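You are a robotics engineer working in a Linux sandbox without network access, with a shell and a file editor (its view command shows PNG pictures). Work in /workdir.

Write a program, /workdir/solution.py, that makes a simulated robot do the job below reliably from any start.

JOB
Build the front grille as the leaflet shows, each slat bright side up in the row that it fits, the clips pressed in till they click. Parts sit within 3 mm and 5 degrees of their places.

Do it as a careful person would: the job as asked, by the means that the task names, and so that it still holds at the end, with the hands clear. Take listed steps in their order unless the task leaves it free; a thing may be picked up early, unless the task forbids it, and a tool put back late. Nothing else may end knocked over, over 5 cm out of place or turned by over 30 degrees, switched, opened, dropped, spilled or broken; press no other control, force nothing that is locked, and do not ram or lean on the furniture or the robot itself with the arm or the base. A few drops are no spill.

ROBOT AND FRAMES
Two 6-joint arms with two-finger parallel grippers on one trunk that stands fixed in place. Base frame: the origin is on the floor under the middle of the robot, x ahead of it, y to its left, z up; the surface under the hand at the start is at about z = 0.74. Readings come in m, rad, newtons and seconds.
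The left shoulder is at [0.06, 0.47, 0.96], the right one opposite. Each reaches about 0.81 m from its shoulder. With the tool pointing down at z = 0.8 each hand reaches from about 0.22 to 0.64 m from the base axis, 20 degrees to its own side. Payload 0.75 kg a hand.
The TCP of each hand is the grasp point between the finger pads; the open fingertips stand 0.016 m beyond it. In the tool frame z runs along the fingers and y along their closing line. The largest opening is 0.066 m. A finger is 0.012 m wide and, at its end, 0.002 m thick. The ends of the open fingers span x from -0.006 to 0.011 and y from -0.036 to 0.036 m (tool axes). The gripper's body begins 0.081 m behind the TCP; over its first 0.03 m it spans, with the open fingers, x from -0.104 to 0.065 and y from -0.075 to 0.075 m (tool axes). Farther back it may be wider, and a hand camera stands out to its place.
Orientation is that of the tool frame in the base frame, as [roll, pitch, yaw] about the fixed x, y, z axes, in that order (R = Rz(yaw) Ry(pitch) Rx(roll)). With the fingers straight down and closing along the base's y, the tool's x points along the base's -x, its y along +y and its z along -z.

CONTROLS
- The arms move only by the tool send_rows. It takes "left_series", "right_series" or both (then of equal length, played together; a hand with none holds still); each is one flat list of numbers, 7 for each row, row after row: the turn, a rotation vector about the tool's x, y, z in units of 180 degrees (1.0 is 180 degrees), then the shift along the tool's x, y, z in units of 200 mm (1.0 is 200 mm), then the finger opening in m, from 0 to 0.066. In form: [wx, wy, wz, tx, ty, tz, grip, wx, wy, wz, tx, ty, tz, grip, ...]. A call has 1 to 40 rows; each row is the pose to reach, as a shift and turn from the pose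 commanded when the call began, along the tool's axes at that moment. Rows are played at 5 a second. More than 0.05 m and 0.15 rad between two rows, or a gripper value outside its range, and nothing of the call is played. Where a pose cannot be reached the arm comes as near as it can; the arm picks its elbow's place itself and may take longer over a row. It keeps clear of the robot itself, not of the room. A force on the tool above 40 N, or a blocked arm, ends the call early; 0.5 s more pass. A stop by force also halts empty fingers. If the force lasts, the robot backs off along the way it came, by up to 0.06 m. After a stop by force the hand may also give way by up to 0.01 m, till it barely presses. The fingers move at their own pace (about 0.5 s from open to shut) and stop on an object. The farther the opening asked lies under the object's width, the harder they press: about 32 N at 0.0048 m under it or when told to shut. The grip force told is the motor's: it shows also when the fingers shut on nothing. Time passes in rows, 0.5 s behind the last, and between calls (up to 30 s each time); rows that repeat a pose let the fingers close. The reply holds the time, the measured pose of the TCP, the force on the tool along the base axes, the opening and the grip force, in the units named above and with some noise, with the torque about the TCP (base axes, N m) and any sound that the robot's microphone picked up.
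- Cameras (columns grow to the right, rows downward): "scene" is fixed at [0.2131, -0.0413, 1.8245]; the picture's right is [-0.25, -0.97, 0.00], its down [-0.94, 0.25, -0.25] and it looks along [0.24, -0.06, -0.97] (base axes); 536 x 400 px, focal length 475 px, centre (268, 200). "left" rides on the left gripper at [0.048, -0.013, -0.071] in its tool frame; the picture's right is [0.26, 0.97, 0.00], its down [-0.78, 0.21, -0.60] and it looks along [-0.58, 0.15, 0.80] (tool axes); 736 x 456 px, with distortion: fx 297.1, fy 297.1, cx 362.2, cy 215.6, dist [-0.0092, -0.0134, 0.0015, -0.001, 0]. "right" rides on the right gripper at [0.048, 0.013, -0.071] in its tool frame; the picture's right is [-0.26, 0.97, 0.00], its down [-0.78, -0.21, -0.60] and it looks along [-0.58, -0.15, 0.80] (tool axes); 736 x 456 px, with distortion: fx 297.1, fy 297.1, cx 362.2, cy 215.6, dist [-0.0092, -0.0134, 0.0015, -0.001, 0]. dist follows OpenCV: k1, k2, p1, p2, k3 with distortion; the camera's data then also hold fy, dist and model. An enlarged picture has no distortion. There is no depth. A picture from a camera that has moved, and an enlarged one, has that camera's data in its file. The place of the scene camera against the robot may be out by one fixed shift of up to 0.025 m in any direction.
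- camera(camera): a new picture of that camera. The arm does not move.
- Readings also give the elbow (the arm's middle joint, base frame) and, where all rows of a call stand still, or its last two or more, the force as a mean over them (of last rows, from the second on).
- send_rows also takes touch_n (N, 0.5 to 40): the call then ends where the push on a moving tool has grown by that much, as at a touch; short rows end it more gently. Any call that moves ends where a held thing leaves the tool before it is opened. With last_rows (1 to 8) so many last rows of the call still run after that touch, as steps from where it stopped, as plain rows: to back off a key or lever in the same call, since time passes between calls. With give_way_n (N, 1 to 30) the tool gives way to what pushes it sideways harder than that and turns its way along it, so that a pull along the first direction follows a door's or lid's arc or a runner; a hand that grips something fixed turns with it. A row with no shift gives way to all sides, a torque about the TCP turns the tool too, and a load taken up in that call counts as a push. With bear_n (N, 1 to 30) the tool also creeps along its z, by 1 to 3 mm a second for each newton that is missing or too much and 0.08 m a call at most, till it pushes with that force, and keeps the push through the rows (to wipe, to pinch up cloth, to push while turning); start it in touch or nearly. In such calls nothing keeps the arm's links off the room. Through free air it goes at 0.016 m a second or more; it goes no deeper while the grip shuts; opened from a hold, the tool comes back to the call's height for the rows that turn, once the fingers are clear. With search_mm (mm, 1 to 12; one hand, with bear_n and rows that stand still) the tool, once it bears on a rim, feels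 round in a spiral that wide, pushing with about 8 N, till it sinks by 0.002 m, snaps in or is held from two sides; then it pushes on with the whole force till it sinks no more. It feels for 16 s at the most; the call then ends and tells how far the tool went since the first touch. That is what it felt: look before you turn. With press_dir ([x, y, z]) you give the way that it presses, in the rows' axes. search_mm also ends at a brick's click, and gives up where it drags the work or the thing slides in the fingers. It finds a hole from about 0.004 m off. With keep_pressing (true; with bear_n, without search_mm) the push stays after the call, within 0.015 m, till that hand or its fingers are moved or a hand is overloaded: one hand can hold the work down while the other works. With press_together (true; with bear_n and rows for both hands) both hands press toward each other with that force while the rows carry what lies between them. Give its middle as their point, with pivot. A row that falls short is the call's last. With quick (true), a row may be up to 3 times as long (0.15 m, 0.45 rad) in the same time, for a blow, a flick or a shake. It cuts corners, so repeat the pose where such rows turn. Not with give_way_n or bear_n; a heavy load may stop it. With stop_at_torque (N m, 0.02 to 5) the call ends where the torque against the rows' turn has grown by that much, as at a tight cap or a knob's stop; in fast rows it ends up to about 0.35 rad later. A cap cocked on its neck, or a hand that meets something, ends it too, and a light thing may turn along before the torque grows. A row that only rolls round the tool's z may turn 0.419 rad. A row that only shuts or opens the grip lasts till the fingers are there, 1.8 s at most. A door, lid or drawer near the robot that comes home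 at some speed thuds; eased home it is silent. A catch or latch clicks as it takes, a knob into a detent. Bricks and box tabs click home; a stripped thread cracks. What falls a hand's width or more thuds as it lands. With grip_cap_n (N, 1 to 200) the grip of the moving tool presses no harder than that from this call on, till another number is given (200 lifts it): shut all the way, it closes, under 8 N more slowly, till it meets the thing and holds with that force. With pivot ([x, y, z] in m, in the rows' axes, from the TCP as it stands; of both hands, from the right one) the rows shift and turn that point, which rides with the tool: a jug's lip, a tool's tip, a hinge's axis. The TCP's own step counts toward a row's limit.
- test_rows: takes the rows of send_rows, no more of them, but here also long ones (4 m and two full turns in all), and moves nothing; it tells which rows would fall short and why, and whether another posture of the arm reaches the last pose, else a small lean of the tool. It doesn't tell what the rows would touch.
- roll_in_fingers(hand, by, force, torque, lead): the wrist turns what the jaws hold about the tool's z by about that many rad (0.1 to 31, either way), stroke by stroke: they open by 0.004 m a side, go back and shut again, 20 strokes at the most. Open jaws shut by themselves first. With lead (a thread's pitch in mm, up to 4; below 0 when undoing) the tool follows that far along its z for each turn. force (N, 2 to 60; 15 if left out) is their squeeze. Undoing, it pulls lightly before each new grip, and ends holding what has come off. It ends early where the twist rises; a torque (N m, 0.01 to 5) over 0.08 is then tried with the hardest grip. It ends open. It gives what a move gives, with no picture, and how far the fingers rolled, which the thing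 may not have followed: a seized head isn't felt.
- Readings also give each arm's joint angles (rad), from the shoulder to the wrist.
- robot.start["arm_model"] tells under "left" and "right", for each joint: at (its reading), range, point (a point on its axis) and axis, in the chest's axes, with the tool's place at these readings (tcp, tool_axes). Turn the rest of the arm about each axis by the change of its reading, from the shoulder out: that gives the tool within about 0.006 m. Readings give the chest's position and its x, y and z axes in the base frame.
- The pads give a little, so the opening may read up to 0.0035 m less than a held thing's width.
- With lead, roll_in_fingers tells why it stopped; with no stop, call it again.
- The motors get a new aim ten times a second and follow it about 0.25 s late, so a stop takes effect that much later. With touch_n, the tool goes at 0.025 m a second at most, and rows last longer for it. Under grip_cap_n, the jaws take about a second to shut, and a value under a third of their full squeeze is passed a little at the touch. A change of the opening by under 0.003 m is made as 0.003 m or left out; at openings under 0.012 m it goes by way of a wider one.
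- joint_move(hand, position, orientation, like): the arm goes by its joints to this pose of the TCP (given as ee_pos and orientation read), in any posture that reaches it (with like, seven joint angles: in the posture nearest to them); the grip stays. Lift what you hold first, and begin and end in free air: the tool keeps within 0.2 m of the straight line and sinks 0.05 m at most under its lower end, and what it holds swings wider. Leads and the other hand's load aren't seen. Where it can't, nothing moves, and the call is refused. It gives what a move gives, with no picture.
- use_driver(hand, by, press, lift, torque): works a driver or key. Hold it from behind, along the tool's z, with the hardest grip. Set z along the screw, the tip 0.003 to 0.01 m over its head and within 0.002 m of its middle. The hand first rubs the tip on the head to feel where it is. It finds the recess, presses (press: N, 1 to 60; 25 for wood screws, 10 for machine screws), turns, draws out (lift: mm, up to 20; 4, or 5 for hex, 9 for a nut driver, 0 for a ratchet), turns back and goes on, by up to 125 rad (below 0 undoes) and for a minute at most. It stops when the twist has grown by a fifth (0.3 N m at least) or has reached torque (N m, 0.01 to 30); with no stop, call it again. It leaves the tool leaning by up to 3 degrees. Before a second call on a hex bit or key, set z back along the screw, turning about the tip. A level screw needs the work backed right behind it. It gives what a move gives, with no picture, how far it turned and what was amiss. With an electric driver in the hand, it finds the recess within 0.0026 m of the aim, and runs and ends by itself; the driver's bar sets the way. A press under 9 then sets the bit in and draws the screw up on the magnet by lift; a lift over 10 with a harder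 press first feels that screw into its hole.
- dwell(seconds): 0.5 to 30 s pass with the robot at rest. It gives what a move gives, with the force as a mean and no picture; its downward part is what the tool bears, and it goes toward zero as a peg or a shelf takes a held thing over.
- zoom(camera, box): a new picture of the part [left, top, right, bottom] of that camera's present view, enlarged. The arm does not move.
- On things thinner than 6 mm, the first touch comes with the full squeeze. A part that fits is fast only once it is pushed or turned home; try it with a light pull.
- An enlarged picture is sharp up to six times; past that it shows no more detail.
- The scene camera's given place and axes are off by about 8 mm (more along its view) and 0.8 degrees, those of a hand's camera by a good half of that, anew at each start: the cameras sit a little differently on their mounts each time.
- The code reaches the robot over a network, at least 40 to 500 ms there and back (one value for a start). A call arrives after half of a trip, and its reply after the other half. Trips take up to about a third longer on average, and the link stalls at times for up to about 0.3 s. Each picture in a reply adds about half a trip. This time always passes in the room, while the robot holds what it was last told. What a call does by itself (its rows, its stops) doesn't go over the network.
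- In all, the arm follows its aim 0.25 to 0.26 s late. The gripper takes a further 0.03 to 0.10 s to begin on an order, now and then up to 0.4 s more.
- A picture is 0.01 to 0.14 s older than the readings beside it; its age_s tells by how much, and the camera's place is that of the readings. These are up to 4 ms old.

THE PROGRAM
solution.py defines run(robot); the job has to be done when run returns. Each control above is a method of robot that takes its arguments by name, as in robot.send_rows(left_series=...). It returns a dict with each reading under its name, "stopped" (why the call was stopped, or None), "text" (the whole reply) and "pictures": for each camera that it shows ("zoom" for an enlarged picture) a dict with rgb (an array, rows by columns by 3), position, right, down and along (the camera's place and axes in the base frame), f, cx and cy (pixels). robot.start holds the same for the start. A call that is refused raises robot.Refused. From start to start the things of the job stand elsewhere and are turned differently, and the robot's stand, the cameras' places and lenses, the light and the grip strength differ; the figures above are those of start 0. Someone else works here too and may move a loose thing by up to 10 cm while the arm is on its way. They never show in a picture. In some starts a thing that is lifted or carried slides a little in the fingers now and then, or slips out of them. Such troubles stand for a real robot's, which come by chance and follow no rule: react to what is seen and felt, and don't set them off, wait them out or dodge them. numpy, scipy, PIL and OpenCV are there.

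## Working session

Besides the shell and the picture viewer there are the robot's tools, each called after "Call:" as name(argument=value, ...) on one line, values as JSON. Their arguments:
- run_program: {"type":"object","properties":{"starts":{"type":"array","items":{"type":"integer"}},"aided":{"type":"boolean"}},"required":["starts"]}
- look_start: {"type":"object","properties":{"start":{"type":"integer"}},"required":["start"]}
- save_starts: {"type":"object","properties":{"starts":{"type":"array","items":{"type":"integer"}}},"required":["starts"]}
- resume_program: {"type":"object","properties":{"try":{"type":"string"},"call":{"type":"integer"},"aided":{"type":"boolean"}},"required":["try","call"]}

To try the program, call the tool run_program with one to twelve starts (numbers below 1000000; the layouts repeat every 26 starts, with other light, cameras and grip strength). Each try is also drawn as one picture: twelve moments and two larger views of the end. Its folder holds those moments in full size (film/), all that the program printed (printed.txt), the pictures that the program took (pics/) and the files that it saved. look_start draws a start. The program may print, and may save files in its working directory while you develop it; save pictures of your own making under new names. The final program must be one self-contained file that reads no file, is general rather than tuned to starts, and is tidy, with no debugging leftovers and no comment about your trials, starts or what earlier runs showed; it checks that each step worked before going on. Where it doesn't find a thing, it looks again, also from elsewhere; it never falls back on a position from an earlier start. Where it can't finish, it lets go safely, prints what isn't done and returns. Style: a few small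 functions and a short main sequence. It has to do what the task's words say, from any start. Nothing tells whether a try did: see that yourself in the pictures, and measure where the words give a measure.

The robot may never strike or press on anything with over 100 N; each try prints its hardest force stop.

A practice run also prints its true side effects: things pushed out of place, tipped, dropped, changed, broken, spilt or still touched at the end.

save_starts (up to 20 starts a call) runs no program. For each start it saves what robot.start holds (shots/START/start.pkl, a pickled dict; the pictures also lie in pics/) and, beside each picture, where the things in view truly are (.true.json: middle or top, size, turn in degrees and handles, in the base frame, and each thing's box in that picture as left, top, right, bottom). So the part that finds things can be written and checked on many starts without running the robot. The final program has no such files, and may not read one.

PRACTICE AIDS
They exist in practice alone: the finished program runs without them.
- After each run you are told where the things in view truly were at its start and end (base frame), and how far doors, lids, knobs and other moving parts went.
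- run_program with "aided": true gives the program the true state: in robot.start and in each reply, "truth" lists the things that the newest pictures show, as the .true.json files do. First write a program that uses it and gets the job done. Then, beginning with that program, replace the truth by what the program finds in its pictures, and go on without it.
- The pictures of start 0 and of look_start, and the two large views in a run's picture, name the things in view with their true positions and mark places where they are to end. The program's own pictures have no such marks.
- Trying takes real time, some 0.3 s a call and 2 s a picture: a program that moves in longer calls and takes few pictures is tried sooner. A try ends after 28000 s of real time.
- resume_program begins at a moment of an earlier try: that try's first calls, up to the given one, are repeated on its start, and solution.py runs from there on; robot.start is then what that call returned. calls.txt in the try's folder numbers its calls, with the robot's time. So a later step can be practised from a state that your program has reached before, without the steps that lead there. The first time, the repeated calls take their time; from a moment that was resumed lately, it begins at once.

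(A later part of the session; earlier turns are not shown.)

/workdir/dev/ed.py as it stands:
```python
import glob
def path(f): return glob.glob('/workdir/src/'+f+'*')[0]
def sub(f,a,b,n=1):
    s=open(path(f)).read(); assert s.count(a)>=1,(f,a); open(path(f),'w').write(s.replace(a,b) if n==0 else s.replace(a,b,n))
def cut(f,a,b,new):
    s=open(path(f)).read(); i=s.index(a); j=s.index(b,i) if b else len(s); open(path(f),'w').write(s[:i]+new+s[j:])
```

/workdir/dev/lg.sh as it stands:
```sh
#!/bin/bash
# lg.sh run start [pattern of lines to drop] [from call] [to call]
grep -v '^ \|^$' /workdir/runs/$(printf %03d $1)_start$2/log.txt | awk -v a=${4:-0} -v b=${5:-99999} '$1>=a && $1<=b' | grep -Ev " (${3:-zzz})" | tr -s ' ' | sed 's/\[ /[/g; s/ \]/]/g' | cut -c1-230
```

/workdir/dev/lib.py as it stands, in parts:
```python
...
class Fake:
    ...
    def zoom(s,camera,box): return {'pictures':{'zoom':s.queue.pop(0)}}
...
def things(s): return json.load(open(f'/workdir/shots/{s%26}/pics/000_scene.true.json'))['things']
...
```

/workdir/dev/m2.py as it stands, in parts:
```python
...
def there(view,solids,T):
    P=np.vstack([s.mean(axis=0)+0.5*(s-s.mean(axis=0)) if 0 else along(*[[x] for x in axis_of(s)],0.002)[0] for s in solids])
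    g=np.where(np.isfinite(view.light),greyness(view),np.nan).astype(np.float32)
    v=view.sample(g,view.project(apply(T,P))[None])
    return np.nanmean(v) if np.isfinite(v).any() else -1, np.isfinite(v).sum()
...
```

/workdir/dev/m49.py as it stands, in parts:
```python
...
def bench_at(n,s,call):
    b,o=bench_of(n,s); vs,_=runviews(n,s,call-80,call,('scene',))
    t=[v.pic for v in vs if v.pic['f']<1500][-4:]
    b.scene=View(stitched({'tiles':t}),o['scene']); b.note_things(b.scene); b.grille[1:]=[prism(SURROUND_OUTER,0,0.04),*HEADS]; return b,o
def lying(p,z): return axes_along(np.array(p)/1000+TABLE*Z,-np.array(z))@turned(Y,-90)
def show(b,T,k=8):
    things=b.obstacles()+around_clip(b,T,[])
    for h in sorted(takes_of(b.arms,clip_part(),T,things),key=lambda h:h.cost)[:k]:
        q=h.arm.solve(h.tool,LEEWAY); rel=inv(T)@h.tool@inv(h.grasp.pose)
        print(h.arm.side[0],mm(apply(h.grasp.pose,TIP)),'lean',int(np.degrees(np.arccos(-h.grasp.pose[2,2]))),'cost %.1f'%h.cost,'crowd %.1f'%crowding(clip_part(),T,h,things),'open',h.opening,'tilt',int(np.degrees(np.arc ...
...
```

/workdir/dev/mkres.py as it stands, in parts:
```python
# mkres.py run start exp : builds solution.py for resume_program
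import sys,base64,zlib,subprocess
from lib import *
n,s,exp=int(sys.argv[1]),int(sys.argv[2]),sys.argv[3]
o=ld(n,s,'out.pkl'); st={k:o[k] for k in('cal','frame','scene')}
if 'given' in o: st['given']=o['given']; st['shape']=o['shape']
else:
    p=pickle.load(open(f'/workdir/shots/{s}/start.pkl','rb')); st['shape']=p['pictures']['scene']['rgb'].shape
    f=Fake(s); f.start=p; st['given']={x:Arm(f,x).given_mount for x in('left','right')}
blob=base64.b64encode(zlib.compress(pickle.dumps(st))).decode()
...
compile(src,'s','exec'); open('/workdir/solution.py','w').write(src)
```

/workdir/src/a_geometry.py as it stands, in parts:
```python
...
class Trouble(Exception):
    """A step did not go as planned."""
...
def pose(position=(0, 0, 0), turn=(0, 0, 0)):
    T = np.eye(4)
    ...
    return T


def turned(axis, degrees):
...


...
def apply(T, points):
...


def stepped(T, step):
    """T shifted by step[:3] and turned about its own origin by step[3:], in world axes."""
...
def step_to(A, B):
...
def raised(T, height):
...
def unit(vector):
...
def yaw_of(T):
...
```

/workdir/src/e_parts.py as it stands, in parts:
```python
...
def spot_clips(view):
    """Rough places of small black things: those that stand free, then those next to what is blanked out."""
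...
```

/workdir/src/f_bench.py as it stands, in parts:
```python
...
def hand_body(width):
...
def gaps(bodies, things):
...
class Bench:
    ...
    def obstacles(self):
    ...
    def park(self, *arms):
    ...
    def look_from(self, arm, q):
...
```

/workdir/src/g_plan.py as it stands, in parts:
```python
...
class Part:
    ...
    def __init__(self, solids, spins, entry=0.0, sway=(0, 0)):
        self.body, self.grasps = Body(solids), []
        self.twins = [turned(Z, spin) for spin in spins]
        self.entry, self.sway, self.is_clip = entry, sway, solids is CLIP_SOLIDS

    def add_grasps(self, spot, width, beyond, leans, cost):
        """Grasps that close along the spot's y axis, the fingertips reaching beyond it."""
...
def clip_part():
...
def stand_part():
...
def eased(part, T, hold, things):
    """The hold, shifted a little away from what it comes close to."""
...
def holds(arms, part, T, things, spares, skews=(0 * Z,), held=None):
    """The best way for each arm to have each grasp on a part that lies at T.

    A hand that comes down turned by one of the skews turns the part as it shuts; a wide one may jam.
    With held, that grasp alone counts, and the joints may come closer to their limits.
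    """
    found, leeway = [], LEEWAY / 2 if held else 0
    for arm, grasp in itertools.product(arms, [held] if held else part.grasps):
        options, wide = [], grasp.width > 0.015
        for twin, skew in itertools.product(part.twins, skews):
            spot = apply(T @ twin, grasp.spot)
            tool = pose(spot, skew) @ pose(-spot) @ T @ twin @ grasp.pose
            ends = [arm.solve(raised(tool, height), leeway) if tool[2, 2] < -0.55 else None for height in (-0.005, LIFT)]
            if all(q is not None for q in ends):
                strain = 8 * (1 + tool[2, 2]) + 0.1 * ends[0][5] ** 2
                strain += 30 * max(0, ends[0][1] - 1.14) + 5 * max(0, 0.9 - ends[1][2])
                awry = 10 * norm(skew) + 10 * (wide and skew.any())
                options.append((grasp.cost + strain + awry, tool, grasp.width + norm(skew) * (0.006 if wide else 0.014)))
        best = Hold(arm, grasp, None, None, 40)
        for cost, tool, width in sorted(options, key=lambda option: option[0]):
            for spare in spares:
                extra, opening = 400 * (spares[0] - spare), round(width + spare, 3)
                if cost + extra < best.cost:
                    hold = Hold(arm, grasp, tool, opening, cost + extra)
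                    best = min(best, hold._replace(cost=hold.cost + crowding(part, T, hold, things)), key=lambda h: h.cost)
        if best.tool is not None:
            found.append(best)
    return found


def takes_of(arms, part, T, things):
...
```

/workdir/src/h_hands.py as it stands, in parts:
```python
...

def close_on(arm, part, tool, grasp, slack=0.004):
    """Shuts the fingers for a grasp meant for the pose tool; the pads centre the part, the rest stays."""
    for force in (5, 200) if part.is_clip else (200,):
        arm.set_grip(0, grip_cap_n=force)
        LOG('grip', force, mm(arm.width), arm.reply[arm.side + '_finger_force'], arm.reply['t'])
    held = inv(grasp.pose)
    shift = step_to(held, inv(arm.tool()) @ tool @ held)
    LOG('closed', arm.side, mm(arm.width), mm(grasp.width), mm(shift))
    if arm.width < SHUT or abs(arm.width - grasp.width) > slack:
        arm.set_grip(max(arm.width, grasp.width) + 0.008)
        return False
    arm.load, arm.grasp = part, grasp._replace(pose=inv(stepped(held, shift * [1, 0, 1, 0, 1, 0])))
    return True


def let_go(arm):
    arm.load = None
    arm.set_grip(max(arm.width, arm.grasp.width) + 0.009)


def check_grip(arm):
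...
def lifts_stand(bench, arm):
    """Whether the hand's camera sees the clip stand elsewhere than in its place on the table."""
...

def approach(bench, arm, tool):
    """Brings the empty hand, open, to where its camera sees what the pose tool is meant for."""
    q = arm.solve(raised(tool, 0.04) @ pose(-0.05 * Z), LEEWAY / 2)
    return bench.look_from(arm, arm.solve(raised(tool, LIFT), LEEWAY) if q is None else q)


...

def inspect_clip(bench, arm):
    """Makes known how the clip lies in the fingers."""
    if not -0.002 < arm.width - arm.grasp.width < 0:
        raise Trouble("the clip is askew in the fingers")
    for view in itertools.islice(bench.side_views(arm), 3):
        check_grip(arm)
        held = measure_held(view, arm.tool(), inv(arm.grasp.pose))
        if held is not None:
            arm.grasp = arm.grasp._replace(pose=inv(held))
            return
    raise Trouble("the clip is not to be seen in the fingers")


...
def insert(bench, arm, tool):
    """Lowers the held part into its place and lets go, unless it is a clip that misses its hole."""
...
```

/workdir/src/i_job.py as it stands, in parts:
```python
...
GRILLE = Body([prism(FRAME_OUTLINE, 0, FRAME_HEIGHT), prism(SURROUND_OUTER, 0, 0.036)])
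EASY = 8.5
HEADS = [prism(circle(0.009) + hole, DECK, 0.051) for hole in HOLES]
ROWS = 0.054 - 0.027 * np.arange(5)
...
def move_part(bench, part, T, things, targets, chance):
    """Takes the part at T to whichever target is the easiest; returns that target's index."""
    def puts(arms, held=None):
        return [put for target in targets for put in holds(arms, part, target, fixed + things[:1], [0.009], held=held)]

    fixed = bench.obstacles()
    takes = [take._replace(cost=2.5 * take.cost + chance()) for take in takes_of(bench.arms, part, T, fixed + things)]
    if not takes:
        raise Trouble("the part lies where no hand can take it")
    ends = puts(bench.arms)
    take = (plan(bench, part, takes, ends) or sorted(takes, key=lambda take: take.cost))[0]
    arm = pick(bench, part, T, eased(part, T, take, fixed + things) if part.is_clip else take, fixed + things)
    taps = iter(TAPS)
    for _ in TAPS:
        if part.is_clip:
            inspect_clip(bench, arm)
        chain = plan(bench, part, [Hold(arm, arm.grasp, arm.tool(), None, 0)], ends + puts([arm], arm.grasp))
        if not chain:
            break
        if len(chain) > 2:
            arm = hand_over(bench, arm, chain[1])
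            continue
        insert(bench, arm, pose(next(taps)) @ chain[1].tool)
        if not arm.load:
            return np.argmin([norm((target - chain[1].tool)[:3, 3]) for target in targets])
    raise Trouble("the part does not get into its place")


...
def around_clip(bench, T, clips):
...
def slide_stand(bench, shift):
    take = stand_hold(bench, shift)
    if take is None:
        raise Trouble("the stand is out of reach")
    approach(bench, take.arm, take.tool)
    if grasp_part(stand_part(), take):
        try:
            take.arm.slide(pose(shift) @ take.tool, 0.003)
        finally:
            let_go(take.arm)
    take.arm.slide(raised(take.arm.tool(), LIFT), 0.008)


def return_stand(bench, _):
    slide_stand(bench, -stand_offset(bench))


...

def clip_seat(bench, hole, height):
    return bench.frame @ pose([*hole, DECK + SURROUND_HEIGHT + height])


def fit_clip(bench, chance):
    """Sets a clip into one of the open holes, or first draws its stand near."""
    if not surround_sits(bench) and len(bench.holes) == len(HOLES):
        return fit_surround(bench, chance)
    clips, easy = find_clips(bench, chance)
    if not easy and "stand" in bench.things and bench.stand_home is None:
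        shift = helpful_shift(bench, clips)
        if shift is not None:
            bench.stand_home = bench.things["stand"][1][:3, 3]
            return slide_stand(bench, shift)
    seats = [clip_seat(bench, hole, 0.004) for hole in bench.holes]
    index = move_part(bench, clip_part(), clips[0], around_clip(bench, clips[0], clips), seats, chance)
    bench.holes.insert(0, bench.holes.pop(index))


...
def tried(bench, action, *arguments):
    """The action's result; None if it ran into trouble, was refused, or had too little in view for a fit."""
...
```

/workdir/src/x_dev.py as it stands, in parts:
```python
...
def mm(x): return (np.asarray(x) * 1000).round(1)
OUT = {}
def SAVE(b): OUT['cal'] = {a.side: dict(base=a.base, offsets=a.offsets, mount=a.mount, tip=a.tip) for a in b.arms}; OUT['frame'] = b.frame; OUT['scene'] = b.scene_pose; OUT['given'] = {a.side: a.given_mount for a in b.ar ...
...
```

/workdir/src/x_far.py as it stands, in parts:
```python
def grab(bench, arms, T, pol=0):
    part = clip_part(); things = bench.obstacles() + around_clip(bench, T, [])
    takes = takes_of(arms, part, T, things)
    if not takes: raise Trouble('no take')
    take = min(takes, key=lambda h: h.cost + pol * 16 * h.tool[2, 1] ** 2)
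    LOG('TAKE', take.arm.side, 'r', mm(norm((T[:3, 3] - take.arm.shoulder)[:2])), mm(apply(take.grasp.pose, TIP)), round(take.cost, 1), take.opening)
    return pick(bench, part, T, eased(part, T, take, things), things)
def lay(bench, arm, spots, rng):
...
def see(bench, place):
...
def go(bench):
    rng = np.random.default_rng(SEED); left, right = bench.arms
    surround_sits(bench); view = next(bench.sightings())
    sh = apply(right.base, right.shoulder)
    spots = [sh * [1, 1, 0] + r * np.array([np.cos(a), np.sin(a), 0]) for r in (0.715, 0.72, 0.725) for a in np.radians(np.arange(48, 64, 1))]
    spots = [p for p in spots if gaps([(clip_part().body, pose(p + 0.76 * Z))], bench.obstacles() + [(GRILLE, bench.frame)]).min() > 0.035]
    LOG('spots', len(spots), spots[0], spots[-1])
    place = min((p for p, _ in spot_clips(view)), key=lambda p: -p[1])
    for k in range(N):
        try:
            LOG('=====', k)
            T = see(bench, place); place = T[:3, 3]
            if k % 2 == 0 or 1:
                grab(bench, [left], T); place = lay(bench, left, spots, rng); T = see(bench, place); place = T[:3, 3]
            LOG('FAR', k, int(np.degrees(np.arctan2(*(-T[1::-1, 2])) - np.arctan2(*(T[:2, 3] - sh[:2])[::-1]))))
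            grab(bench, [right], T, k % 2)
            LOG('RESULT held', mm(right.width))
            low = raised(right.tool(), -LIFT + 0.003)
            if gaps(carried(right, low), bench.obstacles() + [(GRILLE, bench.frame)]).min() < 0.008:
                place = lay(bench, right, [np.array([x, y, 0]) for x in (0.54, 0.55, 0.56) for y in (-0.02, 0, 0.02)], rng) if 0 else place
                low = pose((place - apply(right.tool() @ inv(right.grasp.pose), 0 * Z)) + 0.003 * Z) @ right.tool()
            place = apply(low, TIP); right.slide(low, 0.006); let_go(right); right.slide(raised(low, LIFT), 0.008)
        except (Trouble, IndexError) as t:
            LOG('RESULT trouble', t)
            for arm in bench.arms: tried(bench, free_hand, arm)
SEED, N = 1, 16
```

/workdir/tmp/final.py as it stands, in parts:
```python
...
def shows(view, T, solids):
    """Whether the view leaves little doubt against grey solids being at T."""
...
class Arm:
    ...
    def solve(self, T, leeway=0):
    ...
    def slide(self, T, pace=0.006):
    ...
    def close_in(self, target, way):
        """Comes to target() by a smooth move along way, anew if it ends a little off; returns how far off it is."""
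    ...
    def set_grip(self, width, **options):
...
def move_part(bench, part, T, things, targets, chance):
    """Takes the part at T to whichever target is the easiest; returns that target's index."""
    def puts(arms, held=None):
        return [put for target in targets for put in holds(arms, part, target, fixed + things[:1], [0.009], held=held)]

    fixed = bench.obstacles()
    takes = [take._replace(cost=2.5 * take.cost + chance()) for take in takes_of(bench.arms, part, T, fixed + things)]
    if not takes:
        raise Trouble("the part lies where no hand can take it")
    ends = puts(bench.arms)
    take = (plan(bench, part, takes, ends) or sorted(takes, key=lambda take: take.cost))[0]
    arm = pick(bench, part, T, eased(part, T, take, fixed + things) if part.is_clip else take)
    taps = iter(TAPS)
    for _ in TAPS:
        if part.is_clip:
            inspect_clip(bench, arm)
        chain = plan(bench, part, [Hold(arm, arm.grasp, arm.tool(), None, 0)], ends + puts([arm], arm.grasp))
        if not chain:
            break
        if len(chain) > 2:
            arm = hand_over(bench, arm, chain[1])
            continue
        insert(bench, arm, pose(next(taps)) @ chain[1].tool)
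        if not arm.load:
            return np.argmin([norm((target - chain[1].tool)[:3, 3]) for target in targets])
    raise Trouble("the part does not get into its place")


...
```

Call:
resume_program(try="058_start1018", call=521)

```text
start 1018: the program ran to its end; ended at 1259 s after 20 calls; force stops 0; side effects: gr clip0 is still touched; picture: runs/059_start1018/film.png
truly, at the start (base frame, m): grille frame middle [0.392, -0.135, 0.755], turned -89.0 degrees; shortest grille slat middle [0.443, 0.145, 0.76], turned -4.0 degrees; short grille slat middle [0.527, 0.285, 0.748], turned 160.0 degrees; medium grille slat middle [0.44, 0.105, 0.76], turned -4.0 degrees; long grille slat middle [0.446, 0.185, 0.76], turned -4.0 degrees; longest grille slat middle [0.449, 0.225, 0.76], turned -4.0 degrees; grille surround middle [0.517, -0.565, 0.747], turned -147.0 degrees; push clip middle [0.622, 0.029, 0.747], turned 145.0 degrees; push clip middle [0.583, -0.112, 0.752], turned 171.0 degrees; push clip middle [0.569, -0.145, 0.766], turned -108.0 degrees; push clip middle [0.591, -0.262, 0.747], turned 133.0 degrees; slat rest middle [0.446, 0.185, 0.746], turned -4.0 degrees; clip stand middle [0.577, -0.119, 0.757], turned -108.0 degrees
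truly, at the end (base frame, m): grille frame middle [0.392, -0.136, 0.755], turned -88.0 degrees; shortest grille slat middle [0.337, -0.138, 0.756], turned -88.0 degrees; short grille slat middle [0.364, -0.137, 0.756], turned 92.0 degrees; medium grille slat middle [0.391, -0.136, 0.756], turned -88.0 degrees; long grille slat middle [0.418, -0.135, 0.756], turned -88.0 degrees; longest grille slat middle [0.445, -0.135, 0.756], turned 92.0 degrees; grille surround middle [0.391, -0.136, 0.772], turned -88.0 degrees; push clip middle [0.623, 0.03, 0.748], turned 121.0 degrees; push clip middle [0.583, -0.112, 0.752], turned 171.0 degrees; push clip middle [0.569, -0.145, 0.766], turned -108.0 degrees; push clip middle [0.591, -0.262, 0.747], turned 133.0 degrees; clip stand middle [0.577, -0.119, 0.757], turned -108.0 degrees; leaflet middle [0.783, -0.084, 0.873], turned -100.0 degrees; slat rest middle [0.446, 0.185, 0.746], turned -4.0 degrees
5 0.0099 0.0099 4.3 | 8 0.0092 0.0092 18.1 | 11 0.0092 0.0092 17.6 | 14 0.0092 0.0092 18.0 | 17 0.0092 0.0092 17.4 | 20 0.0092 0.0092 17.8 | 24 0.0091 0.0091 22.0 | 28 0.009 0.009 22.5 | 200 0.009 0.0089 32.9 |
```

```bash
cd /workdir; ls runs/059_start1018/pics | tail -5; python3 - <<'E'
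import cv2,glob,numpy as np
f=sorted(glob.glob('/workdir/runs/059_start1018/pics/*zoom.png'))[-1]
im=cv2.imread(f); cv2.imwrite('/workdir/tmp/m.png',np.uint8(255*(im/255)**0.55))
E
```

```text
583_left.json
583_left.png
584_zoom.json
584_zoom.png
```

View /workdir/tmp/m.png

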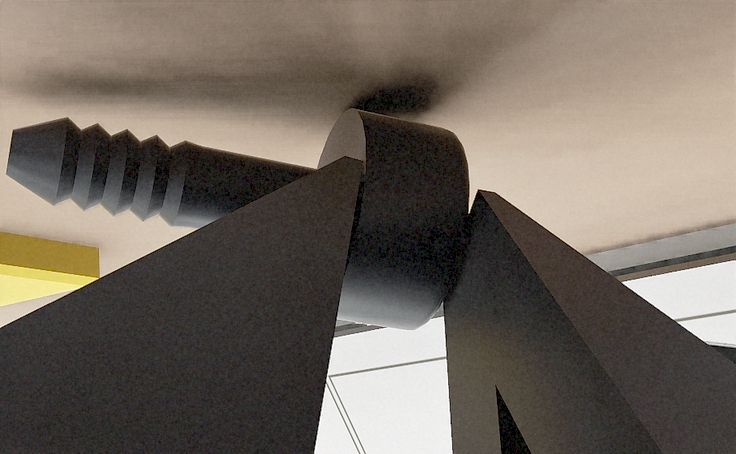

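```bash
cd /workdir; cat > solution.py <<'E'
def run(robot):
    for f in (5, 10, 200):
        r = robot.send_rows(left_series=[0, 0, 0, 0, 0, 0, 0] * 2, grip_cap_n=f)
        print(f, r['left_grip_width'], r['left_finger_force'], r['t'], end=' | ')
    r = robot.send_rows(left_series=[v for k in range(10) for v in [0, 0, 0, 0, 0, -0.04 * (k + 1), 0]])
    r = robot.dwell(seconds=10)
    print(r['left_grip_width'])
E
```

```text
(no output)
```

Call:
resume_program(try="058_start1018", call=521)

```text
start 1018: the program ran to its end; ended at 1230 s after 5 calls; force stops 0; side effects: none; picture: runs/060_start1018/film.png
truly, at the start (base frame, m): grille frame middle [0.392, -0.135, 0.755], turned -89.0 degrees; shortest grille slat middle [0.443, 0.145, 0.76], turned -4.0 degrees; short grille slat middle [0.527, 0.285, 0.748], turned 160.0 degrees; medium grille slat middle [0.44, 0.105, 0.76], turned -4.0 degrees; long grille slat middle [0.446, 0.185, 0.76], turned -4.0 degrees; longest grille slat middle [0.449, 0.225, 0.76], turned -4.0 degrees; grille surround middle [0.517, -0.565, 0.747], turned -147.0 degrees; push clip middle [0.622, 0.029, 0.747], turned 145.0 degrees; push clip middle [0.583, -0.112, 0.752], turned 171.0 degrees; push clip middle [0.569, -0.145, 0.766], turned -108.0 degrees; push clip middle [0.591, -0.262, 0.747], turned 133.0 degrees; slat rest middle [0.446, 0.185, 0.746], turned -4.0 degrees; clip stand middle [0.577, -0.119, 0.757], turned -108.0 degrees
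truly, at the end (base frame, m): grille frame middle [0.392, -0.136, 0.755], turned -88.0 degrees; shortest grille slat middle [0.337, -0.138, 0.756], turned -88.0 degrees; short grille slat middle [0.364, -0.137, 0.756], turned 92.0 degrees; medium grille slat middle [0.391, -0.136, 0.756], turned -88.0 degrees; long grille slat middle [0.418, -0.135, 0.756], turned -88.0 degrees; longest grille slat middle [0.445, -0.135, 0.756], turned 92.0 degrees; grille surround middle [0.391, -0.136, 0.772], turned -88.0 degrees; push clip middle [0.622, 0.022, 0.747], turned -142.0 degrees; push clip middle [0.583, -0.112, 0.752], turned 171.0 degrees; push clip middle [0.569, -0.145, 0.766], turned -108.0 degrees; push clip middle [0.591, -0.262, 0.747], turned 133.0 degrees; slat rest middle [0.446, 0.185, 0.746], turned -4.0 degrees; clip stand middle [0.577, -0.119, 0.757], turned -108.0 degrees; leaflet middle [0.783, -0.084, 0.873], turned -100.0 degrees; parts box middle [0.915, 0.4, 0.78], turned -93.0 degrees
5 0.0099 4.7 1213.0 | 10 0.0 21.0 1214.5 | 200 0.0 20.8 1215.8 | 0.0
```

```bash
cd /workdir && python3 - <<'E'
import sys; sys.path.insert(0,'dev')
from ed import *
cut('h_','def close_on','def let_go','''def close_on(arm, part, tool, grasp, slack=0.004):
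    """Shuts the fingers for a grasp meant for the pose tool; the pads centre the part, the rest stays."""
    for force in (GENTLE, FIRM) if part.is_clip else (FIRM,):
        arm.set_grip(0, grip_cap_n=force)
        LOG('grip', force, mm(arm.width), arm.reply[arm.side + '_finger_force'], arm.reply['t'])
    held = inv(grasp.pose)
    shift = step_to(held, inv(arm.tool()) @ tool @ held)
    LOG('closed', arm.side, mm(arm.width), mm(grasp.width), mm(shift))
    if arm.width < SHUT or abs(arm.width - grasp.width) > slack:
        arm.set_grip(max(arm.width, grasp.width) + 0.008)
        return False
    arm.load, arm.grasp = part, grasp._replace(pose=inv(stepped(held, shift * [1, 0, 1, 0, 1, 0])))
    return True


''')
sub('h_','def close_on','GENTLE, FIRM = 5, 200\n\n\ndef close_on')
cut('h_','def approach','def inspect_clip','''def come_down(bench, part, T, take):
    """Looks that the part is still at T and brings the open fingers round it; tells whether they got there."""
    arm, tool = take.arm, take.tool
    q = arm.solve(raised(tool, 0.04) @ pose(-0.05 * Z), LEEWAY / 2)
    view = bench.look_from(arm, arm.solve(raised(tool, LIFT), LEEWAY) if q is None else q)
    if part.shown and not shows(view, T, part.shown):
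        raise Trouble("the part is no longer where it was seen")
    LOG('take', 'tilt', int(np.degrees(np.arccos(-tool[2, 2]))), 'roll', int(np.degrees(np.arcsin(tool[2, 1]))), 'skew', int(np.degrees(np.arccos((inv(T) @ tool @ inv(take.grasp.pose))[2, 2].clip(-1, 1)))))
    arm.set_grip(take.opening)
    along_pads = unit(tool[2, 1] * tool[:3, 1] - Z)
    return arm.close_in(lambda: tool, 0.028 * along_pads) < 0.007


def pick(bench, part, T, take):
    arm, tool = take.arm, take.tool
    held = come_down(bench, part, T, take) and close_on(arm, part, tool, take.grasp, 0.03 if part.is_clip else 0.004)
    arm.slide(raised(tool, LIFT), 0.008)
    if not held:
        raise Trouble("the fingers did not get hold of the part")
    check_grip(arm)
    if part.is_clip and lifts_stand(bench, arm):
        arm.slide(tool, 0.005)
        let_go(arm)
        arm.slide(raised(tool, LIFT), 0.008)
        raise Trouble("the stand came up with the clip")
    return arm


def drag(bench, part, T, take, end, force):
    """Pinches the part, draws it over the table till the hand is at end, and lets go."""
    arm = take.arm
    if come_down(bench, part, T, take):
        arm.set_grip(0, grip_cap_n=force)
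        LOG('pinched', mm(arm.width))
        try:
            if arm.width > SHUT:
                arm.slide(raised(take.tool, (end - take.tool)[2, 3]), 0.003)
                arm.slide(end, 0.004)
                LOG('dragged', mm(arm.width), mm(step_to(arm.tool(), end)[:3]))
        finally:
            arm.set_grip(max(arm.width + 0.009, take.opening))
    arm.slide(raised(arm.tool(), LIFT), 0.008)


''')
sub('i_',"eased(part, T, take, fixed + things) if part.is_clip else take, fixed + things)","eased(part, T, take, fixed + things) if part.is_clip else take)")
sub('g_',"""        self.entry, self.sway, self.is_clip = entry, sway, solids is CLIP_SOLIDS
""","""        self.entry, self.sway, self.is_clip = entry, sway, solids is CLIP_SOLIDS
        self.shown = solids[:1] if self.is_clip else [] if solids is STAND_SOLIDS else solids
""")
cut('i_',"    approach(bench, take.arm, take.tool)","def return_stand",'''    drag(bench, stand_part(), bench.things["stand"][1], take, pose(shift) @ take.tool, FIRM)


''')
sub('i_','def clip_seat','''def inward(arm, T):
    """The level way from T to the arm's shoulder."""
    return (apply(arm.base, arm.shoulder) - T[:3, 3]) * [1, 1, 0]


def nearer(take, T, things):
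    """The hand's pose with the clip at T drawn toward the shoulder by a free way; None if there is none."""
    arm, way = take.arm, unit(inward(take.arm, T))
    for length, swerve in itertools.product((0.08, 0.05), (0, 20, -20, 40, -40)):
        step = length * np.r_[apply(turned(Z, swerve), way), 2.5 * np.cross(way, Z)]
        clips = [stepped(raised(T, 0.006), share * step) for share in (0.1, 0.3, 0.5, 0.75, 1)]
        tools = [S @ inv(T) @ take.tool for S in clips]
        bodies = [(clip_part().body, S) for S in clips] + [(hand_body(take.opening), tool) for tool in tools]
        if all(arm.solve(tool, LEEWAY / 2) is not None for tool in tools) and gaps(bodies, things).min() > 0.006:
            return tools[-1]


def draw_near(bench, T, things, chance):
    """Draws a clip at the end of the arms' reach nearer, lest it slip out of it; tells whether that was tried."""
    if min(norm(inward(arm, T)) for arm in bench.arms) > FAR:
        takes = sorted(takes_of(bench.arms, clip_part(), T, things), key=lambda take: take.cost + chance() / 3)
        for take in takes[:3]:
            take = eased(clip_part(), T, take, things)
            end = nearer(take, T, things)
            LOG('near', take.arm.side, mm(norm(inward(take.arm, T))), mm(apply(take.grasp.pose, TIP)), round(take.cost, 1), take.opening, end if end is None else mm(step_to(take.tool, end)[:3]))
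            if end is not None:
                drag(bench, clip_part(), T, take, end, GENTLE)
                return True
    return False


def clip_seat''')
sub('i_','''    seats = [clip_seat(bench, hole, 0.004) for hole in bench.holes]
    index = move_part(bench, clip_part(), clips[0], around_clip(bench, clips[0], clips), seats, chance)
    bench.holes.insert(0, bench.holes.pop(index))
''','''    things, seats = around_clip(bench, clips[0], clips), [clip_seat(bench, hole, 0.004) for hole in bench.holes]
    if not draw_near(bench, clips[0], things + bench.obstacles(), chance):
        index = move_part(bench, clip_part(), clips[0], things, seats, chance)
        bench.holes.insert(0, bench.holes.pop(index))
''')
sub('i_','''"""Sets a clip into one of the open holes, or first draws its stand near."""''','''"""Sets a clip into one of the open holes, or first draws it or its stand near."""''')
sub('i_','EASY = 8.5\n','EASY, FAR = 8.5, 0.69\n')
sub('g_',"awry = 10 * norm(skew) + 10 * (wide and skew.any())","awry = 10 * norm(skew) + KNOB[0] * (wide and skew.any()) + KNOB[1] * tool[2, 1] ** 2")
sub('x_dev',"OUT = {}","OUT = {}; KNOB = [10, 0]")
s=open('src/x_far.py').read()
i=s.index("    place = min((p for p, _ in spot_clips(view)), key=lambda p: -p[1])")
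s=s[:i]+'''    place = min((p for p, _ in spot_clips(view)), key=lambda p: -p[1])
    both = bench.arms
    for k in range(N):
        try:
            LOG('=====', k); KNOB[:] = 10, 0
            T = see(bench, place); place = T[:3, 3]
            LOG('AT', mm(norm(inward(right, T))), mm(T[:2, 3]))
            if draw_near(bench, T, bench.obstacles() + around_clip(bench, T, []), lambda: 0): continue
            arm = grab(bench, [left], T); place = lay(bench, left, spots, rng); T = see(bench, place); place = T[:3, 3]
            KNOB[:] = POL[k % len(POL)]
            LOG('FAR', KNOB, mm(norm(inward(right, T))), mm(T[:2, 3]), 'yaw', int(np.degrees(np.arccos(unit(T[:3, 2] * [1, 1, 0]) @ unit(inward(right, T))))))
            bench.park(left); bench.arms = [right]; bench.other = lambda arm: left
            try: LOG('RESULT', draw_near(bench, T, bench.obstacles() + around_clip(bench, T, []), lambda: 0))
            finally: bench.arms = both; del bench.other
            place = (place + apply(right.tool(), TIP)) / 2
        except (Trouble, IndexError) as t:
            LOG('RESULT trouble', t)
            for arm in bench.arms: tried(bench, free_hand, arm)
SEED, N, POL = 1, 20, [(10, 0), (0, 16)]
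'''
s=s.replace("eased(part, T, take, things), things)","eased(part, T, take, things))")
open('src/x_far.py','w').write(s)
E
cd dev; cat > m50.py <<'E'
from m49 import *
for n,s,c,p,z in ((57,1017,961,[649.5,11.9,8.9],[-0.97,0.11,0.23]),(57,1018,788,[648.4,26.8,7.8],[0.77,0.6,0.22])):
    b,o=bench_at(n,s,c); T=lying(p,z); things=b.obstacles()+around_clip(b,T,[])
    for kn in ((10,0),(0,16)):
        KNOB[:]=kn; show(b,T,3)
        for take in sorted(takes_of(b.arms,clip_part(),T,things),key=lambda h:h.cost)[:3]:
            e=nearer(take,T,things); print('   ',mm(norm(inward(take.arm,T))),e if e is None else (mm(apply(e,TIP)-apply(take.tool,TIP)),take.arm.solve(e,LEEWAY).round(2)))
E
python3 m50.py
```

```text
l [-1.2  0.   4.1] lean 52 cost 21.3 crowd 6.7 open 0.024 tilt 46 roll -43 skew 0 [1.19 0.79 0.5 ]
l [1.2 0.  4.1] lean 53 cost 21.4 crowd 6.7 open 0.024 tilt 46 roll 43 skew 0 [1.17 0.84 0.47]
l [3.2 0.  2.6] lean 53 cost 22.1 crowd 14.0 open 0.024 tilt 46 roll 43 skew 0 [1.18 0.82 0.48]
    721.8 (array([-42.6,  67.6,   6.6]), array([-0.5 ,  0.96,  1.15, -0.65,  0.58, -0.3 ]))
    721.8 (array([-42.6,  67.6,   6.6]), array([-0.51,  0.94,  1.19, -0.67,  0.56,  2.86]))
    721.8 None
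l [0.  0.  1.7] lean 32 cost 13.0 crowd 1.4 open 0.034 tilt 43 roll 0 skew 41 [1.18 0.78 0.46]
l [0.  0.  1.1] lean 24 cost 14.3 crowd 1.3 open 0.034 tilt 53 roll -14 skew 41 [1.16 0.91 0.39]
l [-2.7  0.   2. ] lean 41 cost 15.1 crowd 1.0 open 0.034 tilt 48 roll -9 skew 44 [1.19 0.81 0.47]
    721.8 None
    721.8 None
    721.8 (array([-17.2,  78.4,   6.3]), array([-0.46,  1.02,  1.04, -0.69,  0.62,  0.76]))
l [-0. -2.  5.] lean 90 cost 9.6 crowd 4.0 open 0.022 tilt 46 roll 12 skew 0 [1.13 0.9  0.33]
l [ 0.   2.5 -9. ] lean 90 cost 23.0 crowd 1.9 open 0.052 tilt 43 roll -1 skew 20 [1.16 0.82 0.42]
l [1.5 0.  5. ] lean 90 cost 24.2 crowd 11.1 open 0.024 tilt 46 roll -43 skew 0 [1.14 0.88 0.33]
    720.2 (array([-63.5,  47.8,   6. ]), array([-0.64,  0.89,  1.28, -0.11,  0.39,  0.46]))
    720.2 (array([-64.5,  48.6,   6.2]), array([-0.66,  0.92,  1.22, -0.05,  0.47,  0.03]))
    720.2 (array([-63.9,  48.1,   5.5]), array([-0.63,  0.9 ,  1.27, -0.13,  0.38, -1.09]))
l [-0. -2.  5.] lean 90 cost 10.0 crowd 0.1 open 0.025 tilt 45 roll -1 skew 14 [1.18 0.78 0.52]
l [ 0.   2.5 -9. ] lean 90 cost 13.0 crowd 1.9 open 0.052 tilt 43 roll -1 skew 20 [1.16 0.82 0.42]
l [3.4 0.  7.1] lean 122 cost 20.8 crowd 4.8 open 0.028 tilt 46 roll -14 skew 41 [1.18 0.81 0.43]
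    720.2 (array([-63.5,  47.8,   6. ]), array([-0.57,  0.93,  1.19, -0.49,  0.56,  0.68]))
    720.2 (array([-64.5,  48.6,   6.2]), array([-0.66,  0.92,  1.22, -0.05,  0.47,  0.03]))
    720.2 (array([-64.2,  48.4,   5.2]), array([-0.72,  0.93,  1.23,  0.54,  0.47, -1.07]))
```

```bash
cd /workdir/dev; cat > m50.py <<'E'
from m49 import *
b,o=bench_at(57,1017,961); T=lying([649.5,11.9,8.9],[-0.97,0.11,0.23]); things=b.obstacles()+around_clip(b,T,[]); KNOB[:]=0,16
print(list(b.things),mm(b.frame[:2,3]),np.degrees(yaw_of(b.frame)))
for take in sorted(takes_of(b.arms,clip_part(),T,things),key=lambda h:h.cost)[:3]:
    arm, way = take.arm, unit(inward(take.arm, T)); print(arm.solve(take.tool).round(2),take.tool[:3,0].round(2),mm(gaps([(hand_body(take.opening),take.tool)],things)))
    for length, swerve in itertools.product((0.08, 0.05), (0, 20, -20, 40, -40)):
        step = length * np.r_[apply(turned(Z, swerve), way), 2.5 * np.cross(way, Z)]
        clips = [stepped(raised(T, 0.006), share * step) for share in (0.1, 0.3, 0.5, 0.75, 1)]
        tools = [S @ inv(T) @ take.tool for S in clips]
        print('  ',length,swerve,[int(arm.solve(t,LEEWAY/2) is not None) for t in tools],mm(gaps([(clip_part().body, S) for S in clips],things)).min(),mm(gaps([(hand_body(take.opening), tool) for tool in tools],things)))
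E
python3 m50.py
```

```text
['stand', 'leaflet', 'rest'] [ 455.  -119.2] -99.10933654539012
[-0.6   1.18  0.78 -0.42  0.46  0.57] [-0.47  0.55 -0.69] [ 41.8  81.7  15.2 231.8   2.2]
   0.08 0 [1, 1, 1, 1, 1] -1.5 [ 48.1  86.5  17.3 203.5  -8.1]
   0.08 20 [1, 1, 1, 1, 1] -14.2 [ 46.   86.9  16.6 180.3 -17.6]
   0.08 -20 [1, 1, 1, 1, 1] 16.2 [ 49.6  84.   12.  217.8  -0.2]
   0.08 40 [1, 1, 1, 1, 1] -14.3 [ 43.1  85.2  17.3 174.1 -17.6]
   0.08 -40 [1, 1, 1, 1, 1] 20.7 [ 50.4  81.4  16.8 221.7   5.9]
   0.05 0 [1, 1, 1, 1, 1] 13.0 [ 46.5  84.7  16.9 207.2  -5.2]
   0.05 20 [1, 1, 1, 1, 1] 10.2 [ 45.2  84.1  17.4 194.6  -7.6]
   0.05 -20 [1, 1, 1, 1, 1] 22.2 [ 47.5  83.8  16.9 220.5   0.2]
   0.05 40 [1, 1, 1, 1, 1] 10.6 [ 43.1  83.1  17.5 194.5  -7.2]
   0.05 -40 [1, 1, 1, 1, 1] 36.7 [ 47.9  82.1  17.3 226.    4.9]
[-0.55  1.16  0.91 -1.14  0.39  1.07] [-0.57  0.3  -0.77] [ 60.2  76.9   2.3 233.3   3.3]
   0.08 0 [1, 1, 1, 1, 1] -1.5 [ 66.3  82.    3.8 196.5  -6.1]
   0.08 20 [1, 1, 1, 1, 1] -14.2 [ 64.1  83.3   4.6 175.3 -17.5]
   0.08 -20 [1, 1, 1, 1, 1] 16.2 [ 67.9  81.5   2.9 208.5   3. ]
   0.08 40 [1, 1, 1, 1, 1] -14.3 [ 61.1  84.6   6.7 183.4 -17. ]
   0.08 -40 [1, 1, 1, 1, 1] 20.7 [ 68.7  75.8   2.5 210.9   7.4]
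   0.05 0 [1, 1, 1, 1, 1] 13.0 [ 64.7  80.5   3.3 200.4  -3.6]
   0.05 20 [1, 1, 1, 1, 1] 10.2 [ 63.3  81.7   4.8 190.6  -5.4]
   0.05 -20 [1, 1, 1, 1, 1] 22.2 [ 65.7  79.    2.7 214.9   2.6]
   0.05 40 [1, 1, 1, 1, 1] 10.6 [ 61.1  82.5   5.5 192.2  -5.2]
   0.05 -40 [1, 1, 1, 1, 1] 36.7 [ 66.2  76.3   2.7 224.7   6.8]
[-0.56  1.19  0.81 -0.81  0.47  0.83] [-0.54  0.42 -0.73] [ 51.7  80.8   5.4 234.4   3.2]
   0.08 0 [1, 1, 1, 1, 1] -1.5 [ 57.8  86.2   7.2 200.7  -8.5]
   0.08 20 [1, 1, 1, 1, 1] -14.2 [ 55.6  88.1   8.7 183.9 -17.8]
   0.08 -20 [1, 1, 1, 1, 1] 16.2 [ 59.4  83.8   6.9 196.4   1. ]
   0.08 40 [1, 1, 1, 1, 1] -14.3 [ 52.5  87.9   9.4 180.5 -17.8]
   0.08 -40 [1, 1, 1, 1, 1] 20.7 [ 60.2  78.3   6.4 197.9   6.3]
   0.05 0 [1, 1, 1, 1, 1] 13.0 [ 56.2  85.1   8.6 214.1  -3.9]
   0.05 20 [1, 1, 1, 1, 1] 10.2 [ 54.8  86.4   8.6 197.3  -7.4]
   0.05 -20 [1, 1, 1, 1, 1] 22.2 [ 57.2  83.7   7.2 225.6   1.6]
   0.05 40 [1, 1, 1, 1, 1] 10.6 [ 52.4  85.6   9.3 189.6  -7.4]
   0.05 -40 [1, 1, 1, 1, 1] 36.7 [ 57.7  79.5   7.  228.    6. ]
```

```bash
cd /workdir && python3 - <<'E'
import sys; sys.path.insert(0,'dev')
from ed import *
cut('i_','def nearer','def draw_near','''def nearer(take, T, things):
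    """The hand's pose with the clip at T drawn toward the shoulder by a free way; None if there is none."""
    arm, way, hand = take.arm, unit(inward(take.arm, T)), hand_body(take.opening)
    needed = gaps([(hand, take.tool)], things).clip(0.002, 0.007) - 0.001
    for length, swerve in itertools.product((0.08, 0.05), (0, 20, -20, 40, -40)):
        step = length * np.r_[apply(turned(Z, swerve), way), 2.5 * np.cross(way, Z)]
        clips = [stepped(raised(T, 0.006), share * step) for share in (0.1, 0.3, 0.5, 0.75, 1)]
        tools = [S @ inv(T) @ take.tool for S in clips]
        bodies = [(clip_part().body, S) for S in clips] + [(hand, tool) for tool in tools]
        if all(arm.solve(tool, LEEWAY / 2) is not None for tool in tools) and (gaps(bodies, things) > needed).all():
            return tools[-1]


''')
E
cd dev; python3 mkres.py 57 1018 far
```

```text
(no output)
```

Call:
resume_program(try="057_start1018", call=479)

```text
start 1018: the program ran to its end; ended at 2019 s after 410 calls; force stops 0; side effects: none; picture: runs/061_start1018/film.png
truly, at the start (base frame, m): grille frame middle [0.392, -0.135, 0.755], turned -89.0 degrees; shortest grille slat middle [0.443, 0.145, 0.76], turned -4.0 degrees; short grille slat middle [0.527, 0.285, 0.748], turned 160.0 degrees; medium grille slat middle [0.44, 0.105, 0.76], turned -4.0 degrees; long grille slat middle [0.446, 0.185, 0.76], turned -4.0 degrees; longest grille slat middle [0.449, 0.225, 0.76], turned -4.0 degrees; grille surround middle [0.517, -0.565, 0.747], turned -147.0 degrees; push clip middle [0.622, 0.029, 0.747], turned 145.0 degrees; push clip middle [0.583, -0.112, 0.752], turned 171.0 degrees; push clip middle [0.569, -0.145, 0.766], turned -108.0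 degrees; push clip middle [0.591, -0.262, 0.747], turned 133.0 degrees; slat rest middle [0.446, 0.185, 0.746], turned -4.0 degrees; clip stand middle [0.577, -0.119, 0.757], turned -108.0 degrees
truly, at the end (base frame, m): grille frame middle [0.392, -0.136, 0.755], turned -88.0 degrees; shortest grille slat middle [0.337, -0.138, 0.756], turned -88.0 degrees; short grille slat middle [0.364, -0.137, 0.756], turned 92.0 degrees; medium grille slat middle [0.391, -0.136, 0.756], turned -88.0 degrees; long grille slat middle [0.418, -0.135, 0.756], turned -88.0 degrees; longest grille slat middle [0.445, -0.135, 0.756], turned 92.0 degrees; grille surround middle [0.391, -0.136, 0.772], turned -88.0 degrees; push clip middle [0.408, 0.152, 0.747], turned 179.0 degrees; push clip middle [0.583, -0.112, 0.752], turned 171.0 degrees; push clip middle [0.569, -0.145, 0.766], turned -108.0 degrees; push clip middle [0.591, -0.262, 0.747], turned 133.0 degrees; clip stand middle [0.577, -0.119, 0.757], turned -108.0 degrees; leaflet middle [0.783, -0.084, 0.873], turned -100.0 degrees
```

```bash
cd /workdir; cat > dev/far.sh <<'E'
dev/lg.sh $1 1018 'settle|things|frame|around|stand |head|surround|SEATED|grip|clip [01]\.|TAKE|closed' | cut -d' ' -f2- | awk '/=====/{print ""; far=0} /FAR/{far=1} far||/AT|RESULT|near|pinched|dragged/{printf "%s | ",$0}' | sed -E 's/miss \[[^]]*\]/m/g' | cut -c1-300
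E
sh dev/far.sh 61
```

```text
AT 759.8 [648.2 26.7] | near left 720.0 [-0. -2. 5.] 9.6 0.022 [-61.2 46.1 8.] | pinched 10.1 | dragged 10.1 [-1.3 -0.5 -1.5] | 
AT 747.6 [584.1 74.] | FAR [0, 16] 728.4 [482.8 128.5] yaw 51 | near right 728.4 [0. 0. 1.7] 11.3 0.032 [-62.6 -45.3 7.7] | take tilt 45 roll 14 skew 27 | m 1.0 | pinched 19.0 | dragged 19.0 [0.7 -0.5 -1.1] | RESULT True | 
AT 651.0 [418.4 77.6] | FAR [10, 0] 729.9 [439.2 156.7] yaw 8 | near right 729.9 [-2.7 0. 2.] 5.0 0.029 None | near right 729.9 [0. 0. 1.7] 16.9 0.031 [-23.6 -42.1 7.2] | take tilt 44 roll 14 skew 14 | m 0.4 | pinched 17.2 | dragged 17.2 [0.5 -1.3 -3.4] | RESULT True | 
AT 681.1 [414.2 114.7] | FAR [0, 16] 715.3 [435.2 142.1] yaw 104 | near right 715.3 [3.7 0. 6.6] 13.4 0.034 None | near right 715.3 [3.4 0. 7.1] 15.8 0.034 None | near right 715.3 [-3.7 0. 6.6] 16.8 0.034 None | RESULT False | 
AT 574.9 [619. -274.9] | RESULT trouble no take | 
AT 574.8 [618.9 -274.8] | RESULT trouble no take | 
AT 574.7 [618.8 -274.9] | RESULT trouble no take | 
AT 574.5 [618.7 -275.] | RESULT trouble no take | 
AT 574.7 [618.8 -274.8] | RESULT trouble no take | 
AT 574.9 [618.9 -274.8] | RESULT trouble no take | 
AT 574.8 [618.8 -274.8] | RESULT trouble no take | 
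AT 574.8 [618.9 -274.9] | RESULT trouble no take | 
AT 574.7 [618.8 -274.7] | RESULT trouble no take | 
AT 574.7 [618.7 -274.6] | RESULT trouble no take | 
AT 574.8 [618.8 -274.8] | RESULT trouble no take | 
AT 574.7 [618.8 -274.8] | RESULT trouble no take | 
AT 574.9 [618.9 -274.7] | RESULT trouble no take | 
AT 574.8 [618.8 -274.8] | RESULT trouble no take | 
AT 574.9 [618.9 -274.7] | RESULT trouble no take | 
AT 574.9 [618.9 -274.8] | RESULT trouble no take | 
```

```bash
cd /workdir; python3 - <<'E'
s=open('src/x_far.py').read()
s=s.replace("np.arange(48, 64, 1)","np.arange(46, 53, 1)").replace("            place = (place + apply(right.tool(), TIP)) / 2\n","            if right.tool()[1, 3] > -0.1: place = (place + 2 * apply(right.tool(), TIP)) / 3\n").replace("SEED, N, POL = 1, 20","SEED, N, POL = 2, 21")
s=s.replace("if draw_near(bench, T, bench.obstacles() + around_clip(bench, T, []), lambda: 0): continue","if draw_near(bench, T, bench.obstacles() + around_clip(bench, T, []), lambda: 0): place = apply(left.tool(), TIP); continue")
open('src/x_far.py','w').write(s)
E
cd dev; python3 mkres.py 57 1018 far
```

```text
(no output)
```

Call:
resume_program(try="057_start1018", call=479)

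```text
start 1018: the program ran to its end; ended at 1118 s after 15 calls; force stops 0; side effects: none; picture: runs/062_start1018/film.png
truly, at the start (base frame, m): grille frame middle [0.392, -0.135, 0.755], turned -89.0 degrees; shortest grille slat middle [0.443, 0.145, 0.76], turned -4.0 degrees; short grille slat middle [0.527, 0.285, 0.748], turned 160.0 degrees; medium grille slat middle [0.44, 0.105, 0.76], turned -4.0 degrees; long grille slat middle [0.446, 0.185, 0.76], turned -4.0 degrees; longest grille slat middle [0.449, 0.225, 0.76], turned -4.0 degrees; grille surround middle [0.517, -0.565, 0.747], turned -147.0 degrees; push clip middle [0.622, 0.029, 0.747], turned 145.0 degrees; push clip middle [0.583, -0.112, 0.752], turned 171.0 degrees; push clip middle [0.569, -0.145, 0.766], turned -108.0 degrees; push clip middle [0.591, -0.262, 0.747], turned 133.0 degrees; slat rest middle [0.446, 0.185, 0.746], turned -4.0 degrees; clip stand middle [0.577, -0.119, 0.757], turned -108.0 degrees
truly, at the end (base frame, m): grille frame middle [0.392, -0.136, 0.755], turned -88.0 degrees; shortest grille slat middle [0.337, -0.138, 0.756], turned -88.0 degrees; short grille slat middle [0.364, -0.137, 0.756], turned 92.0 degrees; medium grille slat middle [0.391, -0.136, 0.756], turned -88.0 degrees; long grille slat middle [0.418, -0.135, 0.756], turned -88.0 degrees; longest grille slat middle [0.445, -0.135, 0.756], turned 92.0 degrees; grille surround middle [0.391, -0.136, 0.772], turned -88.0 degrees; push clip middle [0.622, 0.029, 0.747], turned 145.0 degrees; push clip middle [0.583, -0.112, 0.752], turned 171.0 degrees; push clip middle [0.569, -0.145, 0.766], turned -108.0 degrees; push clip middle [0.591, -0.262, 0.747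], turned 133.0 degrees
olution.py", line 1973, in run
    try: go(restore(robot))
         ~~^^^^^^^^^^^^^^^^
  File "solution.py", line 2012, in go
    LOG('spots', len(spots), spots[0], spots[-1])
                             ~~~~~^^^
IndexError: list index out of range
```

```bash
cd /workdir; sh dev/far.sh 62 | sed 's/ | RESULT True//; s/near right [0-9.]* //g'
```

```text
(no output)
```

```bash
cd /workdir; sed -i 's/np.arange(46, 53, 1)/np.arange(48, 60, 1)/' src/x_far.py; cd dev; python3 mkres.py 57 1018 far; sed -i 's/itertools.product((0.08, 0.05), (0, 20/itertools.product((0.08, 0.05, 0.015), (0, 20/' ../solution.py
```

```text
(no output)
```

Call:
resume_program(try="057_start1018", call=479)

```text
start 1018: the program ran to its end; ended at 4340 s after 1232 calls; force stops 0; side effects: none; picture: runs/063_start1018/film.png
truly, at the start (base frame, m): grille frame middle [0.392, -0.135, 0.755], turned -89.0 degrees; shortest grille slat middle [0.443, 0.145, 0.76], turned -4.0 degrees; short grille slat middle [0.527, 0.285, 0.748], turned 160.0 degrees; medium grille slat middle [0.44, 0.105, 0.76], turned -4.0 degrees; long grille slat middle [0.446, 0.185, 0.76], turned -4.0 degrees; longest grille slat middle [0.449, 0.225, 0.76], turned -4.0 degrees; grille surround middle [0.517, -0.565, 0.747], turned -147.0 degrees; push clip middle [0.622, 0.029, 0.747], turned 145.0 degrees; push clip middle [0.583, -0.112, 0.752], turned 171.0 degrees; push clip middle [0.569, -0.145, 0.766], turned -108.0 degrees; push clip middle [0.591, -0.262, 0.747], turned 133.0 degrees; slat rest middle [0.446, 0.185, 0.746], turned -4.0 degrees; clip stand middle [0.577, -0.119, 0.757], turned -108.0 degrees
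truly, at the end (base frame, m): grille frame middle [0.392, -0.136, 0.755], turned -88.0 degrees; shortest grille slat middle [0.337, -0.138, 0.756], turned -88.0 degrees; short grille slat middle [0.364, -0.137, 0.756], turned 92.0 degrees; medium grille slat middle [0.391, -0.136, 0.756], turned -88.0 degrees; long grille slat middle [0.418, -0.135, 0.756], turned -88.0 degrees; longest grille slat middle [0.445, -0.135, 0.756], turned 92.0 degrees; grille surround middle [0.391, -0.136, 0.772], turned -88.0 degrees; push clip middle [0.422, 0.112, 0.747], turned 167.0 degrees; push clip middle [0.583, -0.112, 0.752], turned 171.0 degrees; push clip middle [0.569, -0.145, 0.766], turned -108.0 degrees; push clip middle [0.591, -0.262, 0.747], turned 133.0 degrees; slat rest middle [0.446, 0.185, 0.746], turned -4.0 degrees; clip stand middle [0.577, -0.119, 0.757], turned -108.0 degrees; leaflet middle [0.783, -0.084, 0.873], turned -100.0 degrees
```

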